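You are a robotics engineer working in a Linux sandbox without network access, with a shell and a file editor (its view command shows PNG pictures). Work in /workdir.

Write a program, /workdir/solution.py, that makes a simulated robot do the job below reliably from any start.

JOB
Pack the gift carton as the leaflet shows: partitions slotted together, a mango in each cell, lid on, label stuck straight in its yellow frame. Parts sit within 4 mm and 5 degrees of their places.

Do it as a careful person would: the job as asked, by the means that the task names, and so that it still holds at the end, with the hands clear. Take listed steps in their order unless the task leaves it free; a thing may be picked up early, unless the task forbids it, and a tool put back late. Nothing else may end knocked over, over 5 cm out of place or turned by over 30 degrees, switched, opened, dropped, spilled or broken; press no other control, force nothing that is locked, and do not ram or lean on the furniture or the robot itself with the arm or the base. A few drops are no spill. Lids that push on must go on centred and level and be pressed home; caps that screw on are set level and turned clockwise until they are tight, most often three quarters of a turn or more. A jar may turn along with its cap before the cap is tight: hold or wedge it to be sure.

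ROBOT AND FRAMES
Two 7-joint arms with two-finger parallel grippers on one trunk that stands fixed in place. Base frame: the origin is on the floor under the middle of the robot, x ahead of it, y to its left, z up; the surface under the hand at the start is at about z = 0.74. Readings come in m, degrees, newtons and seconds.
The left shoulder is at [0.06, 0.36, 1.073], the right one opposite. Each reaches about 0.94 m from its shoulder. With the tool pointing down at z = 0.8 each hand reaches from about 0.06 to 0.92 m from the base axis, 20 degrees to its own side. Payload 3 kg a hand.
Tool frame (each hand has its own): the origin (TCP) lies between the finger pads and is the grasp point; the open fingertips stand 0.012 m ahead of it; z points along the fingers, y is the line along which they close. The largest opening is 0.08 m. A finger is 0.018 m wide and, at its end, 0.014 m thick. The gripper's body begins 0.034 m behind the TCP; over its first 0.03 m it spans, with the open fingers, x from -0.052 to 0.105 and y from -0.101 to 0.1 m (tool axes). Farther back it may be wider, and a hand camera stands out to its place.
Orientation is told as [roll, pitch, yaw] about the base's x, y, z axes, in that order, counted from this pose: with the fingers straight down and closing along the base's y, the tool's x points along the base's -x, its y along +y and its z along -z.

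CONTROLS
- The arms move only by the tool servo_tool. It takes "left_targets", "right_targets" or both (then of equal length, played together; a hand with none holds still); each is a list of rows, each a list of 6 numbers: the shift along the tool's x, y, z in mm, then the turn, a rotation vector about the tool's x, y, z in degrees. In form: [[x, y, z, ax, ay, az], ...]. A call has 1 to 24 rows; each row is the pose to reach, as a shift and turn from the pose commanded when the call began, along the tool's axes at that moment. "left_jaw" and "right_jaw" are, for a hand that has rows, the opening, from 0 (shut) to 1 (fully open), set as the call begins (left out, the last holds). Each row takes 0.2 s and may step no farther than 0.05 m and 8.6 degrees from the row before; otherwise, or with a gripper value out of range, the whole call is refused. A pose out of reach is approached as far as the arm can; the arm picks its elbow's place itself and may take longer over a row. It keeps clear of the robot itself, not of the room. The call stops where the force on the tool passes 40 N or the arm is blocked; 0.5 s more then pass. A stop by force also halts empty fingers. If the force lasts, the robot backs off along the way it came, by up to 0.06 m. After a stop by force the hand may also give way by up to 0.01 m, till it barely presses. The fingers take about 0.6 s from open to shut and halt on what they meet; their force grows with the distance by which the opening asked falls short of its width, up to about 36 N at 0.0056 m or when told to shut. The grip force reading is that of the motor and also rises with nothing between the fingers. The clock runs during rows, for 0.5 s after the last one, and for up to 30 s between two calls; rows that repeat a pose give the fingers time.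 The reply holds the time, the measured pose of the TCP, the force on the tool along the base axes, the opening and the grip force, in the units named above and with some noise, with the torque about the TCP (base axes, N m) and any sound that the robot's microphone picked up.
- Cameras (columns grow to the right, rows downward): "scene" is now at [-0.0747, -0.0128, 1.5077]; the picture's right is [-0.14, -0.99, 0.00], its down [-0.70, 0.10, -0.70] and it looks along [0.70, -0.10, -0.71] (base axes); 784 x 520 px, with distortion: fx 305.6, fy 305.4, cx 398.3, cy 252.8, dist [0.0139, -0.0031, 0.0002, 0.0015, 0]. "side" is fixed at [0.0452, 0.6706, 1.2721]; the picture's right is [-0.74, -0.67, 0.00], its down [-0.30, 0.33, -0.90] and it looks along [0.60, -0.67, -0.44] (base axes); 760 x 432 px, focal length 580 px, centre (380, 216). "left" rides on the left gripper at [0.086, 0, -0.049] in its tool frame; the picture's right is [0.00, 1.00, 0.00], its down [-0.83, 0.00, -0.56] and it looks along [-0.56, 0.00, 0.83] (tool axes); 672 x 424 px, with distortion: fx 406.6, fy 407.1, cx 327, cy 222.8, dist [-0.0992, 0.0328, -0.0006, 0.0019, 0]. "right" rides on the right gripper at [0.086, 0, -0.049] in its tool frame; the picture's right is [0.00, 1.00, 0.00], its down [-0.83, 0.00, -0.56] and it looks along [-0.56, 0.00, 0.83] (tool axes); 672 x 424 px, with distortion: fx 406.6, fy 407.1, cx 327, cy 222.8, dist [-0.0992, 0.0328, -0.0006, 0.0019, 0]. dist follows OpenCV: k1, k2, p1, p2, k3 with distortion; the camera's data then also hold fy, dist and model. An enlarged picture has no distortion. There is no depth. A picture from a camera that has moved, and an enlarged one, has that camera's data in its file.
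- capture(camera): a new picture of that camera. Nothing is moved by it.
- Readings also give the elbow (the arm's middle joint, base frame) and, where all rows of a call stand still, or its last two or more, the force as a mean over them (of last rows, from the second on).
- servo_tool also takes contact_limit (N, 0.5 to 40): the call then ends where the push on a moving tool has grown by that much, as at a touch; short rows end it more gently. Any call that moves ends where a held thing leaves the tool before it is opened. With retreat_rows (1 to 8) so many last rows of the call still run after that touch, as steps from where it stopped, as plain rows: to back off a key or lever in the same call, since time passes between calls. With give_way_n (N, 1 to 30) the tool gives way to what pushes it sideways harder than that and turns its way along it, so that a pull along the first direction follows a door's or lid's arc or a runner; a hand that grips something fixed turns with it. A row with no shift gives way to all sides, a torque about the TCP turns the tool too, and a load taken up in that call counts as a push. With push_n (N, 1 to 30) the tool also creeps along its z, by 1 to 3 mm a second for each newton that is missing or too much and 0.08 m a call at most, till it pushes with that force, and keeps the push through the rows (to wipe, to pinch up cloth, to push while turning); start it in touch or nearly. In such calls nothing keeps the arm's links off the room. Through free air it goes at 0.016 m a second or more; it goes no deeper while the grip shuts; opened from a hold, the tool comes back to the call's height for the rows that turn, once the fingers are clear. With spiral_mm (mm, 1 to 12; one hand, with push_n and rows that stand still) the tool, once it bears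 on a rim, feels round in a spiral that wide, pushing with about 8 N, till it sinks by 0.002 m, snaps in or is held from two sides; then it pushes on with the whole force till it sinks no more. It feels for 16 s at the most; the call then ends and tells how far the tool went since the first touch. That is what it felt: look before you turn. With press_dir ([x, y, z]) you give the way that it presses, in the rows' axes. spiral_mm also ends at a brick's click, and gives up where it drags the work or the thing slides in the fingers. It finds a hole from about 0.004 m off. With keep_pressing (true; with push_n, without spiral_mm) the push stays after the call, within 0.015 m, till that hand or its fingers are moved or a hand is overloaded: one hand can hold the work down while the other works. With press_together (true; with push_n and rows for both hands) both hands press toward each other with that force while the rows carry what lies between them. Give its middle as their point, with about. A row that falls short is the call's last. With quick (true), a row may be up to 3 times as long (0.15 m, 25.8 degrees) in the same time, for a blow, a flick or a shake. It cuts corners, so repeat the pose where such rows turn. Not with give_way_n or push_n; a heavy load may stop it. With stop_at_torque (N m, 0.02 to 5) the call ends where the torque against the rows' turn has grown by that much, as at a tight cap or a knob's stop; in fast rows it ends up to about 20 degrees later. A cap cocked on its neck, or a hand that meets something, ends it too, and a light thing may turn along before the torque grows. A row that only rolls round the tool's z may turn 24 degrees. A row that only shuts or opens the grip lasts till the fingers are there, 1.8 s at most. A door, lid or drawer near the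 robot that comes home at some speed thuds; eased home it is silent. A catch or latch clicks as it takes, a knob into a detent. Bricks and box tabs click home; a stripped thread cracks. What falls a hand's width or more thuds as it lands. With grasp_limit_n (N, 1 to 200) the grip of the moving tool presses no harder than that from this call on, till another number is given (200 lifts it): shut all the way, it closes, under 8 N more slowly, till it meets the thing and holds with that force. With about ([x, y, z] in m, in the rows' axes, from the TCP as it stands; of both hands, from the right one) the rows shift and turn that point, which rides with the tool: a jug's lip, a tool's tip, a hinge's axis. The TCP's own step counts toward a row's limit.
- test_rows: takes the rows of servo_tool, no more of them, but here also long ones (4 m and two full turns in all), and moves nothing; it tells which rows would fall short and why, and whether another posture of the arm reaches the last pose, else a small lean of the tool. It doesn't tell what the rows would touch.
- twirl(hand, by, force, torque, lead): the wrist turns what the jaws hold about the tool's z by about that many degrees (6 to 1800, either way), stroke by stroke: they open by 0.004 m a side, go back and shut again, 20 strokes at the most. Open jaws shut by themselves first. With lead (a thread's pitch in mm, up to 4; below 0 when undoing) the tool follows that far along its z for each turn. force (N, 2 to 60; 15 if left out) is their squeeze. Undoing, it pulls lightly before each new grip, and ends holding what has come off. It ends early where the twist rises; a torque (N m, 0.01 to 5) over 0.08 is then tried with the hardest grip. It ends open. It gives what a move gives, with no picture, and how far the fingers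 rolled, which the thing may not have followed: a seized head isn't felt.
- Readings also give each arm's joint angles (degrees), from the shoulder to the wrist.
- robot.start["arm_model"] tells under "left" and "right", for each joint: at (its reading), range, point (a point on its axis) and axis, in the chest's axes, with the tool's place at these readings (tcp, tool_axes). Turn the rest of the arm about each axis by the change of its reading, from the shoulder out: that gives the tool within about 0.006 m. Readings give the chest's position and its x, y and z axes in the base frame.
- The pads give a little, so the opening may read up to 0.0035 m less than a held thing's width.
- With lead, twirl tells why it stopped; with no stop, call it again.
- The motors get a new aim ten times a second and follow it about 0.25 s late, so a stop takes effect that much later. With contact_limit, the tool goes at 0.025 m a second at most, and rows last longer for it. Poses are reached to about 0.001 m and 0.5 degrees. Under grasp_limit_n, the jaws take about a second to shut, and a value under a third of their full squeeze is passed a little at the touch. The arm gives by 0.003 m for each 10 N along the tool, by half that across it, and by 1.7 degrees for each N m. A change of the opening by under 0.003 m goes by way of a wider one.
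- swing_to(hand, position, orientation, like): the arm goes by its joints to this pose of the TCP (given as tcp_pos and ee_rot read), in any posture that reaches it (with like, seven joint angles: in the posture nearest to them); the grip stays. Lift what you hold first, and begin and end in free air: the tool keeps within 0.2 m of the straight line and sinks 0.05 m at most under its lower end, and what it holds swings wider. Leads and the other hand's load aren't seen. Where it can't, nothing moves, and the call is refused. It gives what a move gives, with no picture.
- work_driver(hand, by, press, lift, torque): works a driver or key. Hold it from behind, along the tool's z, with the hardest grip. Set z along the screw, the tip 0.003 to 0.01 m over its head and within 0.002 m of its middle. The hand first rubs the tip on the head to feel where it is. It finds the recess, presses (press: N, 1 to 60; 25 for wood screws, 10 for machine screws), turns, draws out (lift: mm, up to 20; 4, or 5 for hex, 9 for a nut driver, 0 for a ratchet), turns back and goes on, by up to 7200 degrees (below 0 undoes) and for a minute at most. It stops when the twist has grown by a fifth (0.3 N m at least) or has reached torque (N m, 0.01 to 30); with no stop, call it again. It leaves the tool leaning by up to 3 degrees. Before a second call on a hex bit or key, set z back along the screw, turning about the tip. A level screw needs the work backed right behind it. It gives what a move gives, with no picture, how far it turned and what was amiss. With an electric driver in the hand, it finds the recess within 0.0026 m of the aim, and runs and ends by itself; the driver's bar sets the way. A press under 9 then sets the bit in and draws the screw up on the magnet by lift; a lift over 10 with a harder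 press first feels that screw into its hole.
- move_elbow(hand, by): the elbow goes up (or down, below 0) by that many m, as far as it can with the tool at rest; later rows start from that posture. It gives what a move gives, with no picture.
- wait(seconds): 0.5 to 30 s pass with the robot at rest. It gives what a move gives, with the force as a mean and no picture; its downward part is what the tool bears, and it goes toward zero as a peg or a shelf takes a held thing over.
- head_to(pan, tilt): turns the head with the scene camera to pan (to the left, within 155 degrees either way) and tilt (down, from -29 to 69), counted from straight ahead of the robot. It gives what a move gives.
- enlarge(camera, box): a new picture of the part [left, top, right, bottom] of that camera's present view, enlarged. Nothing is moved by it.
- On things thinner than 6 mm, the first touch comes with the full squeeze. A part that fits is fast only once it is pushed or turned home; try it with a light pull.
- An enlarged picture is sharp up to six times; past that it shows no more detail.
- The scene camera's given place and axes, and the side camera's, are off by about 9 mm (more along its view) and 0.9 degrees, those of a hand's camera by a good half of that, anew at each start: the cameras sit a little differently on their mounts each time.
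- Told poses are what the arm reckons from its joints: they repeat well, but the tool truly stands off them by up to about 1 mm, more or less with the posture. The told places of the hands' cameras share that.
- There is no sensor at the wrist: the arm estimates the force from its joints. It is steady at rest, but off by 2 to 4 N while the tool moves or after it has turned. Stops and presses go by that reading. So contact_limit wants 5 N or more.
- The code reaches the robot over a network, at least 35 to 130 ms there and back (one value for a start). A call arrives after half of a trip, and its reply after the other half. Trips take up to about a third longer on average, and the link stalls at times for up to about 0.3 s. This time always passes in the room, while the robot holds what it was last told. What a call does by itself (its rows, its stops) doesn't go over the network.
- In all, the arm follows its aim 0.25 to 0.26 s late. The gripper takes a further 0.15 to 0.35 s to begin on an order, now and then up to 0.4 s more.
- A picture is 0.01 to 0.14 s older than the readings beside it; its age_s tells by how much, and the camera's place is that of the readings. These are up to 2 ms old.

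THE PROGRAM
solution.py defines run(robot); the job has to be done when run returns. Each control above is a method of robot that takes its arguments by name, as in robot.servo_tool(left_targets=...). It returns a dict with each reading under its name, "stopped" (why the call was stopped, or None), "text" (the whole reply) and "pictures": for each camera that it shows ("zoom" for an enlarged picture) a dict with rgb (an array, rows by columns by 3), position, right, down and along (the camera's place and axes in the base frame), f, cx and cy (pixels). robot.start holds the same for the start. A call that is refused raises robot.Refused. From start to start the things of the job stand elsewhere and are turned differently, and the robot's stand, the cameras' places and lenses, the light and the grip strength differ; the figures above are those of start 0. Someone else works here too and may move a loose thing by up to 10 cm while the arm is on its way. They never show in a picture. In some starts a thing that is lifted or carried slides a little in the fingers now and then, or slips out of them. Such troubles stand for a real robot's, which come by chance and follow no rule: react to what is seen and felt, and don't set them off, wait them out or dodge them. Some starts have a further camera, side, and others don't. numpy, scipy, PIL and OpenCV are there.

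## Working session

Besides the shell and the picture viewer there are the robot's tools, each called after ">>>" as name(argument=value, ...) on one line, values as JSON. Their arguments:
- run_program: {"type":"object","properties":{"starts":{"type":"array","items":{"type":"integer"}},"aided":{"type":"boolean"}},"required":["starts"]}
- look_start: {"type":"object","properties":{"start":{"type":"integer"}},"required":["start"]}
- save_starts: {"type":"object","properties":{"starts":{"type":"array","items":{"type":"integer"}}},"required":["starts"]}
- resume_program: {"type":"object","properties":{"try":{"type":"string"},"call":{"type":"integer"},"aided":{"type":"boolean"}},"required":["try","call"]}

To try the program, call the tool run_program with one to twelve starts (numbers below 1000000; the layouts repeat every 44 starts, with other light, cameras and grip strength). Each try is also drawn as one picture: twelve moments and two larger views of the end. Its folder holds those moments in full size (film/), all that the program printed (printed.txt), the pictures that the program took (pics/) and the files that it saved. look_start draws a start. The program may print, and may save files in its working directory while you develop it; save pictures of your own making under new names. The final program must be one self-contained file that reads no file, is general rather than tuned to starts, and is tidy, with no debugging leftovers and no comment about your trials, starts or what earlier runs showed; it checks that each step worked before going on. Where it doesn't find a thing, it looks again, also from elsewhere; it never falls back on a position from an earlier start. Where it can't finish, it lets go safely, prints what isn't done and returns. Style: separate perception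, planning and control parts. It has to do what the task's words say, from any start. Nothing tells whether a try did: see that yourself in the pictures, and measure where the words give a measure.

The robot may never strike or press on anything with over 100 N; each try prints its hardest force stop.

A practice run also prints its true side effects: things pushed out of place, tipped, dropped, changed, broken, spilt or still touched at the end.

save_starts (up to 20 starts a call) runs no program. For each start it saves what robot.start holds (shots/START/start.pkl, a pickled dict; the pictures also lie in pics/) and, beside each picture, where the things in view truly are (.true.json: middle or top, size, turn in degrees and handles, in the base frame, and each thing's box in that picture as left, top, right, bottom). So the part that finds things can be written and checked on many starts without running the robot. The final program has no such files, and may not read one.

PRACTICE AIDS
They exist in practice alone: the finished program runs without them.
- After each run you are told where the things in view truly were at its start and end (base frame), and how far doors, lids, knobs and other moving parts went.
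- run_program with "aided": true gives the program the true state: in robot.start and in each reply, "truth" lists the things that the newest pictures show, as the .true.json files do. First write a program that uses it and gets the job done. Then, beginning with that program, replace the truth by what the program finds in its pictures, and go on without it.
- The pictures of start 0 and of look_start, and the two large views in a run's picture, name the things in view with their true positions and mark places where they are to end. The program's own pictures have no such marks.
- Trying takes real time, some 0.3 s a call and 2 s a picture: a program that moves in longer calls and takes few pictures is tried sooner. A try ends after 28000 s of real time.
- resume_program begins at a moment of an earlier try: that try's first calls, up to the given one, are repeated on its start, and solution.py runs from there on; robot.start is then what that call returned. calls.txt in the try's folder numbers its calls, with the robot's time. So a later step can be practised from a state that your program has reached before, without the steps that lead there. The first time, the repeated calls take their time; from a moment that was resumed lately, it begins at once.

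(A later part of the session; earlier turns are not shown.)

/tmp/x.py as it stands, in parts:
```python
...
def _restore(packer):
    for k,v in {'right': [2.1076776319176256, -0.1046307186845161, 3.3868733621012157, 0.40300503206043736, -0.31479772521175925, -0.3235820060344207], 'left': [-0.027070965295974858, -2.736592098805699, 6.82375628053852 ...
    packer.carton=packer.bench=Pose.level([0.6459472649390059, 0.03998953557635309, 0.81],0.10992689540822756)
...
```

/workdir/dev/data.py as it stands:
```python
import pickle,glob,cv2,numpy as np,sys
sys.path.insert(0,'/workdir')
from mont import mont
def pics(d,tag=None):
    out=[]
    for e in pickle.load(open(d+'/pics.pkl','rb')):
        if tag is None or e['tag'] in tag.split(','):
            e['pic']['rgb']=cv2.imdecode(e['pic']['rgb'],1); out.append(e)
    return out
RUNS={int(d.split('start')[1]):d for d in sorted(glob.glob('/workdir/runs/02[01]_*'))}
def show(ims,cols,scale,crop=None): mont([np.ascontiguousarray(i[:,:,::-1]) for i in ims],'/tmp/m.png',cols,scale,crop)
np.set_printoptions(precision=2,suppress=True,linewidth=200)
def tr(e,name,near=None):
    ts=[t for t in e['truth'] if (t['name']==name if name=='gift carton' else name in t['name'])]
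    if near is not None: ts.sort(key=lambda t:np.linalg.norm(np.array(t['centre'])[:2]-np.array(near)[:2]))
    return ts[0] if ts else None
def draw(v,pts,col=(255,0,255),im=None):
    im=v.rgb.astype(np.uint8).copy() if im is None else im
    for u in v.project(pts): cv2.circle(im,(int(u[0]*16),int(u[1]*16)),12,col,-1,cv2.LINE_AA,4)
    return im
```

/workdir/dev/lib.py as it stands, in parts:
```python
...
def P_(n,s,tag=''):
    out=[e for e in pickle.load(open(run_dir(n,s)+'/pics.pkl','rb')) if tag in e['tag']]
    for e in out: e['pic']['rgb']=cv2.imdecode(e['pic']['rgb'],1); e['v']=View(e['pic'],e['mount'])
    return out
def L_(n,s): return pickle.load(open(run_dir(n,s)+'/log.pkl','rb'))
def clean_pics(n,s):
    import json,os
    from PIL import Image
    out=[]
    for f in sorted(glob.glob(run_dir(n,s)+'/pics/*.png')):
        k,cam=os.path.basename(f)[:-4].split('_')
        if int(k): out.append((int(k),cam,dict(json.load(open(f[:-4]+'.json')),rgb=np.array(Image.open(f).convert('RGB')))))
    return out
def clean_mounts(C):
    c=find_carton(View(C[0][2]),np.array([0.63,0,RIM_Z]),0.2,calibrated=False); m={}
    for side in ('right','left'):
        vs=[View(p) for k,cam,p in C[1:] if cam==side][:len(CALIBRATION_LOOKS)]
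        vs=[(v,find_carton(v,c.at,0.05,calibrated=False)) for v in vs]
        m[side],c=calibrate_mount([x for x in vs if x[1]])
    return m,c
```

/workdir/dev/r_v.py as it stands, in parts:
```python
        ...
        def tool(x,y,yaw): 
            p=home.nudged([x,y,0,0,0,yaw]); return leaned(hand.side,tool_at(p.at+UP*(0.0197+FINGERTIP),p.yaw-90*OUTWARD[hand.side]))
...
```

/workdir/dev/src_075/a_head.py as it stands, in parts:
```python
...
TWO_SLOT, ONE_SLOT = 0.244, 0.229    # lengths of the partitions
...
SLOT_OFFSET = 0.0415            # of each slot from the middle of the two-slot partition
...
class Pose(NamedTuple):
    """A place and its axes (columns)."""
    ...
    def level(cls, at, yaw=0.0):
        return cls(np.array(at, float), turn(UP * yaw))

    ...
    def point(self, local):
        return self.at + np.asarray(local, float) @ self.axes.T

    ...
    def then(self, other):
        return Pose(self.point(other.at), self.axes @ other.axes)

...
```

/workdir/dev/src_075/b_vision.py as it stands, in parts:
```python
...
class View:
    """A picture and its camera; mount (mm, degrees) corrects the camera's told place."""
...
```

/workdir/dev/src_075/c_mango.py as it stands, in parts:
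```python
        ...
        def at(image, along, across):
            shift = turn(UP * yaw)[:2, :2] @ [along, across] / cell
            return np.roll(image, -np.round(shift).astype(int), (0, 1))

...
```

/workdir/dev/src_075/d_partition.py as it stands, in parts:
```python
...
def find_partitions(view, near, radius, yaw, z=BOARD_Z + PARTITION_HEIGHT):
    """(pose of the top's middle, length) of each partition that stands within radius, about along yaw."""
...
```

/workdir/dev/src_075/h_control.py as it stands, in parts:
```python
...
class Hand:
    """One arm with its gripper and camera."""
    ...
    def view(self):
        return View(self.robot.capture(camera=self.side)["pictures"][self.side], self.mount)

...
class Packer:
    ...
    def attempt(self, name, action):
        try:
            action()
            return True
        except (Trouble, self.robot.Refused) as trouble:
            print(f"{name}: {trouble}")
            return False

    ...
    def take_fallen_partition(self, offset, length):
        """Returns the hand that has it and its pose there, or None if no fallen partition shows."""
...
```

```bash
cd /workdir; cat src/g_plan.py; cat dev/rc.py
```

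```text
# ======================================================================================
# Planning
# ======================================================================================

POINTING_DOWN = np.diag([-1.0, 1.0, -1.0])
OUTWARD = {"left": 1, "right": -1}
REACH = 0.70            # the most that stretch() may be
WRIST_RANGE = 150       # either way from easy_yaw()
EASY_POSTURE = [0, -22, 0, 145, 0, 57, 0]      # joint angles
TRAVEL_Z = 0.945        # at this height a hand passes over the work, even with a drooping partition
MANGO_CARRY_Z = 0.875
LID_CARRY_Z = 0.915

# (yaw, offset along y, distance) of the looks at the carton that tell how a camera sits on its hand
CALIBRATION_LOOKS = ((50, 0, 0.35), (0, 0.1, 0.38), (0, -0.1, 0.38), (-45, 0, 0.36), (-90, 0, 0.33))

PARTITION_GRIP = (0.066, 0.008)     # from the gripped end and under the top edge
PARTITION_WIDTHS = (0.001, 0.005)   # what the opening may read with one between the fingers
PINCH_INSETS = (0.066, 0.055, 0.08, 0.04, 0.095, 0.11, 0.026, 0.014)    # from a fallen one's end, the best first
SPAN_INSETS = (0.045, 0.035, 0.06, 0.025, 0.075, 0.014)
HANDOVER_POINT = np.array([0.52, 0.0, 1.02])
MANGO_GRIP_RISE = 0.008
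MANGO_OPENING = 0.068
LABEL_OPENING = 0.04
LABEL_WIDTHS = (-math.inf, 0.004)   # it is too thin to show in the opening
LABEL_PLAY = 0.005      # an opening that frees the label's end but still fences it in
LABEL_LEAN = -50        # of the fingers that pick the label; they then slope down toward the stand


def tool_at(point, yaw=0.0, lean=(0, 0, 0)):
    return Pose(np.array(point, float), turn(lean) @ turn(UP * yaw) @ POINTING_DOWN)


def lifted(pose, z):
    return pose._replace(at=at_height(pose.at, z))


def bearing(side, point):
    x, y, _ = point - SHOULDERS[side]
    return math.degrees(math.atan2(y, x))


def easy_yaw(side, point):
    """The tool's yaw in the middle of the wrist's range."""
    return bearing(side, point) - 45 * OUTWARD[side]


def yaw_and_lean(side, tool):
    """Undoes tool_at; the yaw is counted the way the wrist has to turn."""
    hinge = np.cross(tool.axes[:, 2], UP)
    lean = hinge / max(np.linalg.norm(hinge), 1e-9) * math.degrees(math.acos(np.clip(-tool.axes[2, 2], -1, 1)))
    yaw = Pose(tool.at, turn(-lean) @ tool.axes @ POINTING_DOWN).yaw
    middle = easy_yaw(side, tool.at)
    return middle + wrap(yaw - middle), lean


def stretch(side, tool):
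    """Distance from the shoulder to the wrist."""
    along = tool.axes[:, 2]
    flange = tool.at - 0.207 * along - SHOULDERS[side]
    return np.linalg.norm(flange - 0.088 * unit(flange - (flange @ along) * along))


def leaned(side, tool, pivot=None):
    """The tool leaning about pivot (else its TCP) just enough to be in reach."""
    pivot = np.zeros(3) if pivot is None else tool.local(pivot)
    hinge = unit(np.cross(tool.at - SHOULDERS[side], UP)) @ tool.axes
    options = [tool.nudged([0, 0, 0, *(hinge * angle)], pivot) for angle in range(31)]
    return next((option for option in options if stretch(side, option) <= REACH), options[-1])


def viewpoint(side, target, yaw, distance):
    """Tool pose from which the hand's camera sees the target, clear of the fingers."""
    tool = tool_at(target, yaw)
    return leaned(side, tool.shifted(-tool.axes @ (distance * np.array([-0.5, 0, 0.866]) + CAMERA_IN_TOOL)), target)


def parking(side):
    return tool_at([0.45, 0.5 * OUTWARD[side], 1.05])


def nearer_side(point):
    return min(SHOULDERS, key=lambda side: apart(point, SHOULDERS[side]))


def straight_path(side, start, goal, step):
    (yaw, lean), (last_yaw, last_lean) = yaw_and_lean(side, start), yaw_and_lean(side, goal)
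    count = max(1, math.ceil(np.linalg.norm(goal.at - start.at) / step),
                math.ceil((abs(last_yaw - yaw) + np.linalg.norm(last_lean - lean)) / 7.8))
    return [tool_at(start.at + (goal.at - start.at) * share, yaw + (last_yaw - yaw) * share,
                    lean + (last_lean - lean) * share) for share in np.arange(1, count + 1) / count]


def search_spots(near):
    """Points to look at: near, then the rest of the table from there outward."""
    grid = [np.array([x, y, near[2]]) for x in (0.44, 0.63, 0.82) for y in np.linspace(-0.6, 0.6, 7)]
    return [near] + sorted(grid, key=lambda spot: apart(spot, near))


def partition_seat(carton, offset, side):
    """Top of the two-slot partition (offset None) or of a cross one, x toward the hand's camera."""
    height = FLOOR_Z + PARTITION_HEIGHT - RIM_Z
    if offset is None:
        return carton.then(Pose.level([0, 0, height], 180))
    return carton.then(Pose.level([offset, 0, height], 90 * OUTWARD[side]))


def partition_length(offset):
    return TWO_SLOT if offset is None else ONE_SLOT


def partition_grip(partition, length, inset=PARTITION_GRIP[0]):
    return partition.then(tool_at([length / 2 - inset, 0, -PARTITION_GRIP[1]], 180))


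def sides_for_seat(carton, offset):
    """The left hand, which is nearer to the rack, and the right, or the right alone."""
    grip = partition_grip(partition_seat(carton, offset, "left"), partition_length(offset))
    return ["left", "right"] if stretch("left", grip) < REACH - 0.01 else ["right"]


def squaring_lane(rack):
    """Where a partition can stand on the bare board, between the rack and the carton."""
    return rack.then(Pose.level([0.03, 0.016, 0]))


def between_fingers(tool, partition):
    """The standing partition's pose in the tool's frame, once the pads have centred it."""
    x, _, z = tool.local(partition.at)
    return Pose(np.array([x, 0, z]), np.diag([1.0, -1.0, -1.0]))


def partition_entry(seat, length):
    """Poses of the partition: the near end dips in first and finds its wall, then the far end follows."""
    corner = np.array([length / 2, 0, -PARTITION_HEIGHT])
    steps = [(-4, 66, 2.5), (-4, 58, 2.5), (-4, 53, 2.5), (-1, 53, 2.5), (1.5, 53, 2.5), (1.3, 53, 1.2), (1, 53, 0),
             (0.5, 49, 0), (0.5, -4, 0)]
    return [seat.nudged([along, 0, up, 0, tilt, 0], corner) for along, up, tilt in steps]


def standing_walls(carton, seats, standing):
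    """Top edges of the carton, of the partitions at these seats, and of the (pose, length) ones in the rack."""
    corners = carton.point(np.array([[1, 1, 0], [1, -1, 0], [-1, -1, 0], [-1, 1, 0]]) * [*CARTON_SIZE, 0] / 2.02)
    seated = [(partition_seat(carton, offset, "left"), partition_length(offset)) for offset in seats]
    return np.array([*zip(corners, np.roll(corners, 1, 0)), *(long_edges(*card)[0] for card in seated + standing)])


def obstacle_tops(bench, walls, mangoes, rack):
    """Points on top of what a low hand may meet: walls, mangoes, the rack's pegs and the leaflet."""
    dome = unit(np.array(list(itertools.product(np.linspace(-1, 1, 7), np.linspace(-1, 1, 5), (0.2, 1)))))
    pegs = [rack.point([[x, y, PEG_HEIGHT - PARTITION_HEIGHT] for y in (0.008, -0.078)])
            for x in (PEG_OFFSET, -PEG_OFFSET)]
    leaflet = bench.point([[0.25, y, 0.1] for y in (-0.25, 0.25)])
    return np.vstack([*(np.linspace(*line, 60) for line in (*walls, *pegs, leaflet)),
                      *(mango.point(dome * [*MANGO_SIZE, MANGO_SIZE[1]] / 2) for mango in mangoes)])


def clearance(tool, opening, width, obstacles):
    """How near an upright gripper comes to the obstacles while it shuts from the opening to the width."""
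    x, y, z = tool.local(obstacles).T
    y = np.abs(y)
    thickness = 0.014 + 0.27 * (FINGERTIP - z)
    fingers = [np.abs(x) - 0.01, width / 2 - y, y - opening / 2 - thickness, z - FINGERTIP]
    body = [np.abs(x) - 0.034, y - 0.102, z + 0.034]
    camera = [np.abs(x - 0.07) - 0.036, y - 0.03, z + 0.034]
    return min(np.max(part, 0).min() for part in (fingers, body, camera))


def within_range(side, tool):
    return (stretch(side, tool) < REACH + 0.005
            and abs(yaw_and_lean(side, tool)[0] - easy_yaw(side, tool.at)) < WRIST_RANGE)


class Grab(NamedTuple):
    """A way to grip a fallen partition."""
    side: str
    tool: Pose
    opening: float
    width: float        # to which the fingers will shut
    partition: Pose     # x toward the end that is gripped
    inset: float        # from that end


def is_steep(partition):
    return abs(partition.axes[2, 1]) < math.sin(math.radians(50))


def grab_at(side, partition, length, inset, play):
    """A steep partition is pinched by its top; a flat one is spanned from edge to edge."""
    along, normal, up = partition.axes.T
    if is_steep(partition):
        across = unit(np.cross(UP, along))
        upright = Pose(partition.at, np.transpose([along, across, np.cross(along, across)]))
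        slant = (PARTITION_GRIP[1] + FINGERTIP) * (up @ across) / (up @ upright.axes[:, 2])
        tool = partition_grip(upright.shifted(-across * slant / 2), length, inset)
        return Grab(side, tool, abs(slant) + PARTITION_THICKNESS + 2 * play, 0.0, partition, inset)
    edges = partition.point([[length / 2 - inset, 0, z] for z in (0, -PARTITION_HEIGHT)])
    tool = tool_at(at_height(edges.mean(0), edges[:, 2].min() + FINGERTIP - 0.005), partition.yaw + 180)
    width = np.ptp(tool.local(edges)[:, 1])
    return Grab(side, tool, width + 2 * play, width, partition, inset)


def best_grab(sides, partition, length, obstacles):
    """The grab with the most room round it, or None."""
    def room(grab):
        return min(clearance(grab.tool, grab.opening, grab.width, obstacles), 0.006) + (grab.opening - grab.width) / 2

    if is_steep(partition) and partition.axes[2, 2] < 0:
        return None
    insets = PINCH_INSETS if is_steep(partition) else SPAN_INSETS
    grabs = [grab_at(side, partition.nudged([0, 0, 0, 0, 0, flip]), length, inset, play)
             for side in sides for inset in insets for flip in (0, 180) for play in (0.008, 0.005)]
    grabs = [grab for grab in grabs if within_range(grab.side, grab.tool)
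             and clearance(grab.tool, grab.opening, grab.width, obstacles) > 0.002]
    return max(grabs, key=lambda grab: (grab.side == sides[0], round(room(grab), 3)), default=None)


def best_shove(partition, length, obstacles, homeward):
    """(left tool pose, shift) that slides a hemmed-in partition lengthwise, toward the robot or away; or None.

    Shut fingers push a partition that rises high by its end, and drag a low one by pressing on it.
    """
    if (partition.axes[0, 0] > 0) == homeward:
        partition = partition.nudged([0, 0, 0, 0, 0, 180])
    way, across, _ = turn(UP * partition.yaw).T
    shift = way * (0.08 if homeward else 0.05)
    low, high = sorted(long_edges(partition, length), key=lambda edge: edge[0, 2])
    tools = []
    for share, (yaw, back, overlap) in itertools.product((0.55, 0.7, 0.4), ((90, 26, 7), (-90, 26, 7), (180, 17, 11))):
        line = low + share * (high - low)
        if high[0, 2] > BOARD_Z + 0.028:
            tips = [line[0] + (across * aside - way * back - UP * 3) / 1000 for aside in (0, overlap, -overlap)]
        else:
            tips = [line.mean(0) - way * aside for aside in (0, 0.02, -0.02)]
        tools += [leaned("left", tool_at(tip + UP * FINGERTIP, partition.yaw + yaw)) for tip in tips]

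    def room(tool):
        return min(0.003, *(clearance(tool.shifted(shift * share), 0, 0, obstacles) for share in (0, 0.5, 1)))

    tool = max((tool for tool in tools if within_range("left", tool)), key=room, default=None)
    return (tool, shift) if tool and room(tool) > 0 else None


def handover(grab, held, length):
    """Tool poses of the hand that spans a partition and of the one that is to pinch it, and the pinch's inset.

    The two lean equally toward each other, each with its camera at an end of the partition.
    """
    giver = held.inverse()
    back = unit(giver.axes[:, 2] * [0, -1, -1])
    up, left = unit(back + UP), unit(back - UP) * OUTWARD[grab.side]
    partition = Pose(HANDOVER_POINT, np.array([np.cross(left, up), left, up]))
    inset = min(PARTITION_GRIP[0], length - grab.inset - 0.125)
    return partition.then(giver), partition_grip(partition.nudged([0, 0, 0, 0, 0, 180]), length, inset), inset


def cell_pose(carton, cell):
    """Where a mango's middle belongs."""
    return carton.then(Pose.level([*cell, FLOOR_Z + MANGO_RISE - RIM_Z]))


def wall_tops(carton):
    """Points along the top edges of the seated partitions."""
    return np.vstack([partition_seat(carton, offset, "left").point(np.linspace(-0.11 * X, 0.11 * X, 110))
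                      for offset in SEATS])


def beside_carton(carton, point, margin):
    return bool(np.all(np.abs(carton.local(point)[:2]) < np.divide(CARTON_SIZE, 2) + margin))


def lies_in_cell(mango, carton):
    return beside_carton(carton, mango.at, -0.01) and mango.at[2] < FLOOR_Z + MANGO_RISE + 0.008


def mango_grip(side, mango, carton):
    """Where there is room, the hand faces so that the stem will point the leaflet's way."""
    point = mango.at + UP * MANGO_GRIP_RISE
    if beside_carton(carton, point, 0.105):
        point[2] = max(point[2], RIM_Z - 0.032)     # the gripper's body stays over the rim
    wanted = mango.yaw + (0 if side == "left" else 180)

    def has_room(yaw):
        camera = tool_at(point, yaw).point(CAMERA_IN_TOOL)
        return (abs(wrap(yaw - easy_yaw(side, point))) < WRIST_RANGE and carton.local(camera)[0] < 0.22
                and (point[2] > RIM_Z or not beside_carton(carton, camera, 0.03)))

    yaw = next(filter(has_room, (wanted, wanted + 180)), facing_yaw(side, mango))
    return leaned(side, tool_at(point, yaw))


def stem_ahead(side, mango, carton):
    """Whether this hand's grip would leave the mango's stem pointing the leaflet's way."""
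    return mango_grip(side, mango, carton).axes[:, 0] @ mango.axes[:, 0] * OUTWARD[side] < 0


def against_carton(grip, carton):
    """Whether the fingers would meet the carton's wall from outside at this grip on a mango."""
    rim = np.vstack([np.linspace(*line, 120) for line in standing_walls(carton, [], [])])
    return not beside_carton(carton, grip.at, 0) and clearance(grip, MANGO_OPENING, 0.05, rim) < 0


def mango_roll(side, middle, yaw, way):
    """(tool pose, shift) for shut fingers on top of a mango; it rolls about half as far as they go."""
    return leaned(side, tool_at(middle + UP * (MANGO_RISE + FINGERTIP) - 0.4 * way, yaw)), 2.2 * way


def lies_astray(miss):
    """Whether a packed mango was seen too far off its place."""
    return bool(miss) and (np.linalg.norm(miss.at) > 0.0028 or abs(miss.yaw) > 3.5)


def overshoot(miss, last):
    """How far (mm, mm, degrees) to go on past a mango's place, since the fingers slip on its net.

    It grows from the last one wherever the mango has stayed on the same side.
    """
    more = -np.array([450 * miss.at[0], 300 * miss.at[1] + np.clip(1000 * miss.at[1], -1.5, 1.5), 0.3 * miss.yaw])
    most = np.array([7, 10, 8])
    return np.clip(more + last * (more * last > 0), -most, most)


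def mango_nudge(side, cell, miss, beyond):
    """(opening, tool poses) for half-open fingertips that bear on a packed mango's flanks and move it."""
    opening = np.clip(2 * (0.023 - abs(miss.at[0])), 0.02, 0.036)
    rise = math.sqrt((MANGO_SIZE[1] ** 2 - opening ** 2) / 4) + FINGERTIP
    places = [cell.nudged([x, y, 0, 0, 0, yaw])
              for x, y, yaw in np.linspace([*1000 * miss.at[:2], 0.7 * miss.yaw], beyond, 9)]
    return opening, [leaned(side, tool_at(place.at + UP * rise, place.yaw - 90 * OUTWARD[side])) for place in places]


def way_off_carton(mango, carton):
    """A short roll that takes a mango away from the carton."""
    at, half = carton.local(mango.at), np.array([*CARTON_SIZE, 0]) / 2
    outward = carton.axes @ (at - np.clip(at, -half, half))
    return mango.axes[:, 1] * math.copysign(0.018, outward @ mango.axes[:, 1])


def facing_yaw(side, thing):
    """The tool's yaw along the thing's x, either way round, that has the camera on the robot's side."""
    middle = bearing(side, thing.at) - 30 * OUTWARD[side]
    return middle + wrap(thing.yaw - middle, 180)


def mango_release(side, carton, cell, ahead=True):
    """The fingers do not fit into a cell beside a mango, so they open just over its walls."""
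    walls = RIM_Z if cell[0] else FLOOR_Z + PARTITION_HEIGHT
    place = cell_pose(carton, cell).point(Y * (-MANGO_CENTROID if ahead else MANGO_CENTROID))
    return tool_at(at_height(place, walls + FINGERTIP + 0.0015), carton.yaw - 90 * OUTWARD[side])


def side_for_cell(carton, cell):
    """The left hand, which is nearer to the mangoes, unless it has to stretch too far."""
    return min(SHOULDERS, key=lambda side: max(REACH, stretch(side, mango_release(side, carton, cell))))


def leaned_over_walls(side, tool):
    tool = leaned(side, tool)
    return tool.shifted(UP * FULL_OPENING / 2 * abs(tool.axes[2, 1]))


def handover_spots(carton):
    """Patches of table in front of the board that both hands reach."""
    return [Pose.level(at_height(carton.point([-0.24, y, 0]), TABLE_Z), carton.yaw) for y in (0, 0.08, -0.08)]


def lid_seat(carton):
    return carton.shifted(UP * (CLOSED_Z - RIM_Z))


def lid_rest(carton):
    """A free place for the lid, square to the carton."""
    return level_at(carton.then(Pose.level([-0.07, -0.3, 0])), BOARD_Z + LID_DEPTH)


def wrist_strain(side, grip, lid, goal):
    """How far the wrist gets from the middle of its range in bringing the lid to the goal."""
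    return max(abs(yaw_and_lean(side, tool)[0] - easy_yaw(side, tool.at))
               for tool in (grip, goal.then(lid.inverse().then(grip))))


def lid_grip(side, lid, goal):
    """Across the handle, facing so that the wrist has the range to turn the lid straight."""
    return min((lid.then(tool_at(UP * HANDLE_RISE, yaw)) for yaw in (90, -90)),
               key=lambda grip: wrist_strain(side, grip, lid, goal))


def lid_needs_two_turns(side, lid, goal):
    return wrist_strain(side, lid_grip(side, lid, goal), lid, goal) > WRIST_RANGE + 5


def lid_entry(seat):
    """Poses of the lid: one corner dips first and hooks over the carton's, then the lid is laid level."""
    corner = np.array([LID_SIZE[0] / 2, -LID_SIZE[1] / 2, -LID_DEPTH])
    steps = [(4, 34, 4), (4, 26, 4), (4, 19, 4), (1, 19, 4), (-1.2, 19, 4), (-1.2, 19, 2), (-1.2, 19, 0), (-0.6, 15, 0)]
    return [seat.nudged([out, -out, up, tilt * 0.7, tilt * 0.7, 0], corner) for out, up, tilt in steps]


def holding_label(frame, pinch, y, z, lean):
    """Tool pose that has the pinched label's fold at (y, z) mm from its far end's place.

    The frame is that of the label's place; the poses for the other end are mirror images.
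    """
    frame = frame.mirrored(pinch.end).then(Pose.level([pinch.aside, -LABEL_SIZE[1] / 2, 0]))
    tips = frame.then(tool_at(np.array([0, y, z]) / 1000, 0, X * lean)).then(Pose.level(UP * (LABEL_FOLD - pinch.free)))
    return tips.nudged([0, 0, 0, 0, -pinch.skew, 0]).then(Pose.level(-UP * FINGERTIP)).mirrored(pinch.end)


def label_grip(label, pinch, back):
    """Tool pose that has the label's end bent up at its fold, drawn back along the fingers by so much."""
    return holding_label(label, pinch._replace(free=pinch.free + back), 1000 * LABEL_FOLD, 0, LABEL_LEAN)


def label_lead(opening):
    """The label's end clings to the lower finger as that lifts it; till they shut, the fingers lead by this much."""
    end = LABEL_SIZE[1] - LABEL_FOLD
    return end - max(math.sqrt(end ** 2 - (opening / 2) ** 2), end * math.sin(math.radians(-LABEL_LEAN)))


def label_pick(label, pinch):
    """(opening, tool pose) pairs that bend the end up without pushing the label along its stand."""
    return [(opening, label_grip(label, pinch, -label_lead(opening)))
            for opening in (LABEL_OPENING, 0.026, 0.021, 0.015, 0.007)]


def plan_pinch(side, label, slid):
    """At the end that hangs over more, once the label has slid that far along its stand; skewed to be in reach."""
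    overhang, end = max((LABEL_OVERHANGS[0] + slid, 1), (LABEL_OVERHANGS[1] - slid, -1))
    short_of_stand = (LABEL_SIZE[1] - LABEL_FOLD - overhang) * math.sin(math.radians(-LABEL_LEAN)) + 0.004
    free = LABEL_FOLD + label_lead(LABEL_OPENING) + max(0.003, short_of_stand)
    pinches = [Pinch(end, free + 0.00015 * skew, 0.0, skew) for skew in range(21)]
    return next((pinch for pinch in pinches if stretch(side, label_grip(label, pinch, 0.025)) < REACH), pinches[-1])


def label_showing(lid):
    """Tool pose that turns a face of the held label up, over a dark part of the lid."""
    return tool_at(lid.point([FRAME_OFFSET, 0, 0.19]), 0, X * 55)


def label_roll_on(place, pinch):
    """Tool poses: the free edge is set down on its line, and the label is rolled on from there."""
    steps = [(18.5, 44, -25), (28, 37.7, -25), (38, 27.4, -25), (41, 20.5, -22), (43.8, 14.2, -18), (45.5, 8, -12),
             (46, 5, -6), (46.2, 4, 0)]
    return [holding_label(place, pinch, *step) for step in steps]


def lies_within(miss, tolerance):
    """Whether the label was seen that near its place; a degree counts as 0.7 mm."""
    return bool(miss) and max(np.linalg.norm(miss.at), abs(miss.yaw) * 0.0007) < tolerance


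def steered(place, miss, pinch):
    """The place to aim at so that most of the miss is made up for."""
    return place.nudged(-0.8 * np.r_[1000 * miss.at, 0, 0, miss.yaw] * [1, pinch.end, 0, 0, 0, pinch.end])


def label_release(place, pinch, tool):
    """Two runs of (opening, tool pose) pairs, in which one finger stays at the fold and the other draws away.

    In the first the hand sinks along with the end's edge, which clings to that finger; in the second it comes off.
    """
    end = LABEL_SIZE[1] - LABEL_FOLD
    height = np.clip(tool.at[2] - FINGERTIP - place.at[2] - 0.00016 * abs(pinch.skew), 0.004, 0.018)
    sinking = [(math.sqrt(end ** 2 - (end - drop) ** 2), drop) for drop in (0.37 * height, 0.8 * height)]
    parting = [(opening, height - 0.002) for opening in (0.024, 0.03, 0.036)]
    return [[(opening, tool.shifted(place.axes[:, 1] * pinch.end * (opening - LABEL_PLAY) / 2 - UP * drop))
             for opening, drop in steps] for steps in (sinking, parting)]


def label_presses(label):
    return [label.then(tool_at([x, y, FINGERTIP])) for y, xs in ((0, (-1, 1)), (-0.021, (1, -1)), (0.021, (-1, 1)))
            for x in np.multiply(xs, 0.011)]
# python rc.py RUN START body.py : state of a clean run (mounts from its pictures)
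from lib import *
import subprocess,os
n,s=int(sys.argv[1]),int(sys.argv[2]); f=f'/tmp/m{s}.pkl'
if not os.path.exists(f):
    m,c=clean_mounts(clean_pics(n,s)); pickle.dump((m,c.at,c.yaw),open(f,'wb'))
m,at,yaw=pickle.load(open(f,'rb')); m={k:v.tolist() for k,v in m.items()}
open('/tmp/x.py','w').write(f"""
_A=dict({','.join(sys.argv[4:])})
def _restore(packer):
    for k,v in {m}.items(): packer.hands[k].mount=np.array(v)
    packer.carton=packer.bench=Pose.level({at.tolist()},{yaw})
def _true(packer):
    T=[r for t,r in packer.robot.log if 'truth' in r][-1]['truth']; t=[t for t in T if t['name']=='two-slot partition'][0]; c=Pose.level(t['centre'],wrap(t['yaw'],180)); out={{}}
    for t in T:
        if 'mango' in t['name']:
            p=c.local(t['centre'])[:2]; cell=min(CELLS,key=lambda k:np.hypot(*(p-k))); out[cell]=np.r_[(p-cell)*1000,wrap(t['yaw']-c.yaw+90,180),t['tilt']].round().astype(int)
    return out
"""+open(sys.argv[3]).read())
subprocess.run(['/workdir/build.sh','dev','/tmp/x.py'])
```

```bash
cd /workdir; sed -n 315,420p src/h_control.py; cat dev/lib.py; ls runs | tail -14; cat runs/075_start281/printed.txt; sed -n 90,135p runs/075_start281/calls.txt | cut -c1-220
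```

```text
        fallen = find_fallen_partition(views, length, standing_walls(self.carton, SEATS[:done], sure))
        if fallen and fallen.tilt < 12:
            standing = [card for card in standing if abs(fallen.local(card[0].at)[1]) > 0.012]
        mangoes = [mango for view in (rack_view, *views[2:]) for mango in find_mangoes(view, spot, 0.33)]
        walls = standing_walls(self.carton, SEATS[:done], standing)
        return fallen, obstacle_tops(self.bench, walls, mangoes, self.rack)

    def take_fallen_partition(self, offset, length):
        """Returns the hand that has it and its pose there, or None if no fallen partition shows."""
        spots = [(0, 0.07), (0, 0.07), (0, 0.18), (-0.1, 0.1), (0, -0.06)]
        spot = self.bench.point([*spots[(self.setbacks - 1) % len(spots)], -0.03])
        homeward, last = True, None
        for _ in range(5):
            partition, obstacles = self.survey(offset, length, spot)
            if not partition:
                return None
            sides = sides_for_seat(self.carton, offset) if is_steep(partition) else list(SHOULDERS)
            grab = best_grab(sides, partition, length, obstacles)
            if grab:
                hand, inset = self.pinch_fallen(grab) if is_steep(partition) else self.hand_over(grab, length)
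                return hand, self.square_partition(hand, length, inset)
            require(not beside_carton(self.carton, partition.at, -0.01), "it lies too deep in the carton")
            if last and apart(partition.at, last.at) < 0.008:
                homeward = not homeward
            tool, shift = require(best_shove(partition, length, obstacles, homeward), "the fingers have no room")
            self.shove(self.use("left"), tool, shift, 0.004)
            spot, last = at_height(partition.at + shift / 2, spot[2]), partition
        raise Trouble("it stays hemmed in")

    def shove(self, hand, tool, shift, step):
        """Slides what the shut fingers meet, or bear on, at this tool pose."""
        hand.travel(tool.shifted(UP * 0.05), opening=0.0)
        bears = hand.feel(tool.shifted(-UP * 0.006), 5) > 0.0015
        limit = {"push_n": 6} if bears else {"contact_limit": 10}
        hand.follow(straight_path(hand.side, hand.tool, hand.tool.shifted(shift), step), **limit)
        hand.rise()

    def pinch_fallen(self, grab):
        """Lifts a steep partition by its top; returns the hand and its inset."""
        hand = self.use(grab.side)
        hand.travel(grab.tool.shifted(UP * 0.06), opening=grab.opening)
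        hand.take(grab.tool, 200, (PARTITION_WIDTHS[0], grab.opening - 0.006))
        hand.rise(step=0.01)
        hand.shut(200, PARTITION_WIDTHS)
        hand.taken_at = grab.tool
        return hand, grab.inset

    def hand_over(self, grab, length):
        """Lifts a flat partition by its edges for the other hand to pinch; returns that hand and its inset."""
        giver = self.use(grab.side)
        taker = next(hand for hand in self.hands.values() if hand is not giver)
        giver.travel(grab.tool.shifted(UP * 0.05), opening=grab.opening)
        require(giver.feel(grab.tool, 6) < 0.008, "the fingers met something on their way down")
        giver.shut(20, (grab.width - 0.012, grab.width + 0.008))
        offer, pinch, inset = handover(grab, giver.tool.inverse().then(grab.partition), length)
        giver.rise(step=0.015)
        giver.rise(offer.at[2])
        giver.go(offer, 0.03)
        taker.go(pinch.nudged([0, 0, -60, 0, 0, 0]), opening=0.036)
        require(taker.feel(pinch, 8) < 0.004, "the other hand met something")
        taker.shut(200, (PARTITION_WIDTHS[0], 0.02))
        taker.taken_at = partition_grip(squaring_lane(self.rack), length, inset)
        giver.release(0.02)
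        giver.go(giver.tool.nudged([0, 0, -70, 0, 0, 0]), 0.02)
        self.use(taker.side).go(tool_at(pinch.at, yaw_and_lean(taker.side, pinch)[0]))
        return taker, inset

    def slot_in(self, hand, held, offset, length, wary):
        """Whether the held partition went down to its seat; a wary hand stops if it has slid in the fingers."""
        def entry():
            return [pose.then(held.inverse())
                    for pose in partition_entry(partition_seat(self.carton, offset, hand.side), length)]

        def has_slid(view):
            return wary and not corner_shows(view, hand.tool.then(held), length)

        hand.rise(step=0.02)
        if has_slid(hand.view()) or has_slid(self.carry_over_carton(hand, lambda: entry()[0])):
            return False
        first, *dip, home = entry()
        hand.settle(first)
        return not hand.follow(dip, contact_limit=20) and hand.feel(home, 6) < 0.011

    def square_partition(self, hand, length, inset=PARTITION_GRIP[0]):
        """Lets the held partition settle on the board between loose fingers and grips it anew."""
        lane = squaring_lane(self.rack)
        hand.lower(partition_grip(lane, length, inset), 18)
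        hand.release(0.004)
        hand.go(lifted(hand.tool, partition_grip(lane, length).at[2]), 0.005)
        hand.go(hand.tool.nudged([1000 * (inset - PARTITION_GRIP[0]), 0, 0, 0, 0, 0]), 0.005)
        for _ in range(3):
            standing = hand.tool.then(partition_grip(Pose.level(np.zeros(3)), length).inverse())
            partition = search_corner(hand.view(), standing, length)
            if not partition or apart(partition.at, standing.at) < 0.004:
                break
            along = hand.tool.local(partition_grip(partition, length).at)[0]
            hand.go(hand.tool.nudged([1000 * along, 0, 0, 0, 0, 0]), 0.005)
        hand.shut(200, PARTITION_WIDTHS)
        return between_fingers(hand.tool, partition or standing)

    def partition_is_in(self, hand, offset, length):
        view = self.look_at_carton(hand, -45 * OUTWARD[hand.side])
        return stands_at(view, partition_seat(self.carton, offset, hand.side), length)

    # ---- the mangoes ----

import sys,time,glob; sys.path.insert(0,'/workdir/dev')
from data import *
for f in sorted(glob.glob('/workdir/src/[a-g]_*.py')): exec(compile(open(f).read(),f,'exec'))
np.set_printoptions(precision=2,suppress=True,linewidth=200)
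M=pickle.load(open('/workdir/dev/mounts.pkl','rb'))
def V(s,e): return View(e['pic'],M.get((s,e['cam']),np.zeros(6)))
def run_dir(n,s): return glob.glob(f'/workdir/runs/{n:03d}_start{s}')[0]
def P_(n,s,tag=''):
    out=[e for e in pickle.load(open(run_dir(n,s)+'/pics.pkl','rb')) if tag in e['tag']]
    for e in out: e['pic']['rgb']=cv2.imdecode(e['pic']['rgb'],1); e['v']=View(e['pic'],e['mount'])
    return out
def L_(n,s): return pickle.load(open(run_dir(n,s)+'/log.pkl','rb'))
def clean_pics(n,s):
    import json,os
    from PIL import Image
    out=[]
    for f in sorted(glob.glob(run_dir(n,s)+'/pics/*.png')):
        k,cam=os.path.basename(f)[:-4].split('_')
        if int(k): out.append((int(k),cam,dict(json.load(open(f[:-4]+'.json')),rgb=np.array(Image.open(f).convert('RGB')))))
    return out
def clean_mounts(C):
    c=find_carton(View(C[0][2]),np.array([0.63,0,RIM_Z]),0.2,calibrated=False); m={}
    for side in ('right','left'):
        vs=[View(p) for k,cam,p in C[1:] if cam==side][:len(CALIBRATION_LOOKS)]
        vs=[(v,find_carton(v,c.at,0.05,calibrated=False)) for v in vs]
        m[side],c=calibrate_mount([x for x in vs if x[1]])
    return m,c
074_start272
074_start275
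075_start267
075_start270
075_start273
075_start278
075_start281
075_start283
075_start287
075_start293
075_start40
075_start41
075_start42
075_start43
the far cross partition: it slipped out of the fingers
the far cross partition: it slipped out of the fingers
the far cross partition: the fingers did not close on it
the far cross partition: the fingers did not close on it
the far cross partition: the fingers did not close on it
the far cross partition: the fingers did not close on it
the far cross partition: the fingers did not close on it
the far cross partition: the fingers did not close on it
the far cross partition: the fingers did not close on it
Not done: the far cross partition, the near cross partition, a mango in each cell, centring the mangoes, the lid, the label
90 146.0 s servo_tool
91 147.0 s servo_tool
92 147.2 s capture
93 148.2 s servo_tool
94 150.6 s servo_tool
95 150.7 s capture
96 153.0 s servo_tool
97 154.2 s servo_tool
98 157.2 s servo_tool
99 158.4 s swing_to
100 160.8 s servo_tool
101 160.9 s capture
102 163.3 s servo_tool
103 164.2 s swing_to
104 167.5 s servo_tool
105 167.6 s capture
106 170.6 s servo_tool
107 170.7 s capture
108 172.7 s servo_tool
109 172.8 s capture
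110 176.0 s servo_tool
111 176.1 s capture
112 178.9 s servo_tool
113 179.0 s capture
114 186.2 s servo_tool
115 187.4 s servo_tool
116 190.4 s servo_tool
117 192.6 s servo_tool
118 194.1 s servo_tool
119 195.5 s servo_tool
120 199.9 s servo_tool
121 201.5 s swing_to
122 204.1 s servo_tool
123 204.2 s capture
124 206.8 s servo_tool
125 207.6 s swing_to
126 210.9 s servo_tool
127 211.0 s capture
128 213.3 s servo_tool
129 213.4 s capture
130 215.4 s servo_tool
131 215.5 s capture
132 218.7 s servo_tool
133 218.8 s capture
134 221.4 s servo_tool
135 221.5 s capture
```

```bash
cd /workdir/dev; cat ../build.sh; cat log.py; sed -n 1,200p r_cen.py; python - <<'E'
from lib import *
C=clean_pics(75,281); print([(k,c) for k,c,p in C][:45])
E
```

```text
#!/bin/bash
# usage: build.sh            -> final;  build.sh dev [extra.py] -> with logging
cd /workdir; cat src/*.py > solution.py
if [ "$1" = dev ]; then cat dev/log.py $2 >> solution.py; fi
python -c "import ast;ast.parse(open('solution.py').read())" && wc -l solution.py


# ---- dev logging ----
import pickle, sys as _sys
class _Spy:
    def __init__(s, robot):
        s.robot = robot; s.start = robot.start; s.Refused = robot.Refused; s.log = []; s.pics = []; s.last = robot.start; s.note('start', robot.start)
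    def where(s):
        f = _sys._getframe(); out = []
        while f:
            if f.f_code.co_filename == _Spy.where.__code__.co_filename and f.f_code.co_name not in ('where', 'call', 'run', 'attempt', 'persist', '<lambda>', 'servo', 'follow', 'trace'): out.append(f.f_code.co_name)
            f = f.f_back
        return '/'.join(out[::-1])
    def note(s, tag, r): s.log.append((tag, {k: v for k, v in r.items() if k not in ('pictures', 'arm_model')}))
    def __getattr__(s, name):
        def call(**kw):
            r = getattr(s.robot, name)(**kw); tag = s.where(); s.note(tag, r)
            if name == 'capture':
                cam = kw['camera']; p = dict(r['pictures'][cam]); p['rgb'] = cv2.imencode('.png', p['rgb'])[1]; h = s.packer.hands[cam]
                s.pics.append(dict(tag=tag, cam=cam, pic=p, p=h.tool.at, R=h.tool.axes, w=h.width, truth=r.get('truth', []), mount=h.mount, call=len(s.log) - 1, carton=s.packer.carton and tuple(s.packer.carton)))
            return r
        return call
def run(robot):
    spy = _Spy(robot); spy.packer = Packer(spy)
    try: _main(spy.packer)
    finally:
        pickle.dump(spy.log, open('log.pkl', 'wb')); pickle.dump(spy.pics, open('pics.pkl', 'wb'))
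def _main(packer): packer.run()
def _watch_m(packer):
    global mango_nudge
    N=mango_nudge
    def mango_nudge(side,cell,miss):
        k=min(CELLS,key=lambda k:apart(cell_pose(packer.carton,k).at,cell.at))
        print(k,side,(miss.at[:2]*1000).round(1),round(miss.yaw,1),'true',_true(packer).get(k)); return N(side,cell,miss)
def _main(packer):
    _restore(packer); _watch_m(packer); packer.centre_mangoes(); print(*_true(packer).values())
[(5, 'left'), (10, 'right'), (13, 'right'), (15, 'right'), (18, 'right'), (20, 'right'), (26, 'left'), (28, 'left'), (31, 'left'), (33, 'left'), (36, 'left'), (38, 'left'), (42, 'left'), (49, 'left'), (52, 'left'), (62, 'left'), (68, 'right'), (71, 'right'), (86, 'right'), (91, 'left'), (96, 'right'), (100, 'right'), (107, 'right'), (115, 'right'), (118, 'right'), (125, 'right'), (130, 'left'), (132, 'left'), (135, 'left'), (137, 'left'), (139, 'left'), (151, 'right'), (156, 'left'), (158, 'left'), (160, 'left'), (162, 'left'), (164, 'left'), (176, 'right'), (180, 'left'), (183, 'left'), (185, 'left'), (187, 'left'), (189, 'left'), (201, 'right'), (205, 'left')]
```

```bash
cd /workdir/dev; cat > r_span.py <<'E'
def _setup(packer):
    _restore(packer)
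    packer.rack=packer.bench.then(Pose.level(np.zeros(3)))
    packer.rack=RACK
def _main(packer):
    _setup(packer); packer.setbacks=2
    S=Hand.shut
    def shut(self,force,widths):
        try: S(self,force,widths)
        finally:
            print('shut',self.side,force,np.round(widths,4),self.width,self.tool.at.round(4)); self.view()
    Hand.shut=shut
    H=packer.hand_over
    def ho(grab,length):
        print('grab',grab.side,grab.tool.at.round(4),grab.tool.yaw,grab.opening,grab.width,grab.inset,grab.partition.at.round(4),grab.partition.axes.round(3).tolist()); return H(grab,length)
    packer.hand_over=ho
    print(packer.attempt('x',lambda: packer.take_fallen_partition(SLOT_OFFSET,ONE_SLOT)))
E
python - <<'E'
from lib import *
C=clean_pics(75,281); m,c=clean_mounts(C)
for k,cam,p in C:
    if k in (38,42):
        v=View(p,m[cam]); spot=c.point([0,0.2,-0.02])
        r=find_partitions(v,spot,0.09,c.yaw); print(k,[(q.at.round(4).tolist(),round(q.yaw,1),l) for q,l in r])
print(c.at,c.yaw)
E
```

```text
38 [([0.6448, 0.074, 0.8], -180.0, 0.229), ([0.6451, 0.0042, 0.8], -179.9, 0.244), ([0.6448, 0.0392, 0.8], -179.9, 0.229)]
42 []
[ 0.65 -0.16  0.81] 0.07621512870317418
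```

```bash
cd /workdir/dev; sed -i 's/^    packer.rack=packer.bench.*$//; s/packer.rack=RACK/packer.rack=Pose.level([0.6451,0.0042,0.8],-179.9)/' r_span.py; python rc.py 75 281 r_span.py
```

```text
2116 solution.py
```

>>> resume_program(try="075_start281", call=101, aided=true)

```text
start 281: the program ran to its end; ended at 197 s after 17 calls; force stops 0; side effects: carton cross0 is still touched; picture: runs/076_start281/film.png
truly, at the start (base frame, m): two-slot partition middle [0.645, 0.005, 0.774], turned 0.0 degrees; one-slot partition middle [0.645, 0.04, 0.774], turned 0.0 degrees; one-slot partition middle [0.645, 0.075, 0.774], turned 0.0 degrees; gift mango middle [0.535, 0.145, 0.773], turned 2.0 degrees; gift mango middle [0.536, 0.244, 0.773], turned 175.0 degrees; gift mango middle [0.65, 0.152, 0.772], turned -4.0 degrees; gift mango middle [0.653, 0.235, 0.773], turned 1.0 degrees; gift mango middle [0.771, 0.154, 0.773], turned -178.0 degrees; gift mango middle [0.77, 0.235, 0.773], turned -4.0 degrees; carton lid middle [0.519, -0.509, 0.773], turned -119.0 degrees; class label middle [0.797, -0.46, 0.808], turned -90.0 degrees; gift carton middle [0.645, -0.16, 0.779], turned -90.0 degrees; gift carton board middle [0.645, -0.16, 0.774], turned -90.0 degrees; folded orange t-shirt middle [0.644, 0.457, 0.769], turned -89.0 degrees; folded orange t-shirt middle [0.638, 0.463, 0.75], turned -91.0 degrees; gift carton leaflet middle [0.948, -0.184, 0.873], turned -90.0 degrees
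truly, at the end (base frame, m): two-slot partition middle [0.643, -0.161, 0.778], turned 0.0 degrees; one-slot partition middle [0.62, -0.068, 0.808], turned 44.0 degrees; one-slot partition middle [0.645, 0.075, 0.774], turned 0.0 degrees; gift mango middle [0.535, 0.145, 0.773], turned 2.0 degrees; gift mango middle [0.536, 0.244, 0.773], turned 175.0 degrees; gift mango middle [0.65, 0.152, 0.772], turned -4.0 degrees; gift mango middle [0.653, 0.235, 0.773], turned 1.0 degrees; gift mango middle [0.771, 0.154, 0.773], turned -178.0 degrees; gift mango middle [0.77, 0.235, 0.773], turned -4.0 degrees; carton lid middle [0.519, -0.509, 0.773], turned -119.0 degrees; class label middle [0.797, -0.46, 0.808], turned -90.0 degrees; gift carton middle [0.643, -0.161, 0.779], turned -90.0 degrees; gift carton board middle [0.645, -0.16, 0.774], turned -90.0 degrees; gift carton leaflet middle [0.948, -0.184, 0.873], turned -90.0 degrees
grab left [ 0.6883 -0.0101  0.8286] 44.49375990870539 0.06411283575961987 0.048112835759619874 0.025 [ 0.6477 -0.0838  0.7908] [[0.67, 0.038, 0.742], [0.658, -0.494, -0.568], [0.345, 0.868, -0.356]]
shut left 20 [0.0361 0.0561] 0.0331 [ 0.6878 -0.0105  0.8288]
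x: the fingers did not close on it
False
```

```bash
cd /workdir/dev; python - <<'E'
from lib import *
P=P_(76,281)
for e in P: print(e['tag'],e['cam'])
show([e['pic']['rgb'] for e in P[-4:]]) if False else None
import inspect
from PIL import Image
ims=[e['pic']['rgb'] for e in P[-4:]]
Image.fromarray(np.vstack([np.hstack(ims[:2]),np.hstack(ims[2:])])).save('/tmp/m.png')
for t,r in L_(76,281)[-5:]: print(t,r['left_tcp_pos'],r['left_gripper_width'],r['left_grasp_force'],r['left_ft_force'],r['stopped'])
for e in P[-2:]: print([t for t in e['truth'] if 'one-slot' in t['name']])
E
ls ../runs/076_start281 ../runs/076_start281/film
```

```text
_main/take_fallen_partition/survey/look_at_rack/look/view left
_main/take_fallen_partition/survey/look/view left
_main/take_fallen_partition/survey/look/view left
_main/take_fallen_partition/survey/look/view left
_main/take_fallen_partition/survey/look/view left
_main/take_fallen_partition/ho/hand_over/shut/view left
_main/take_fallen_partition/ho/hand_over/travel/go [0.6887, -0.0099, 0.9451] 0.0641 0.0 [0.8, -1.5, -1.2] None
_main/take_fallen_partition/ho/hand_over/travel/go [0.6884, -0.0106, 0.879] 0.0641 0.0 [-0.5, -1.9, -0.1] None
_main/take_fallen_partition/ho/hand_over/feel [0.6873, -0.0105, 0.8286] 0.0641 0.2 [-0.4, 1.7, -1.0] None
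_main/take_fallen_partition/ho/hand_over/shut/shut [0.6878, -0.0105, 0.8288] 0.0331 16.9 [0.0, 1.6, 1.0] None
../runs/076_start281:
calls.txt
film
film.png
log.pkl
pics
pics.pkl
printed.txt
solution.py

../runs/076_start281/film:
00_0s.png
01_18s.png
02_31s.png
03_48s.png
04_60s.png
05_78s.png
06_89s.png
07_108s.png
08_122s.png
09_144s.png
10_163s.png
11_197s.pngTraceback (most recent call last):
  File "<stdin>", line 9, in <module>
KeyError: 'left_tcp_pos'
```

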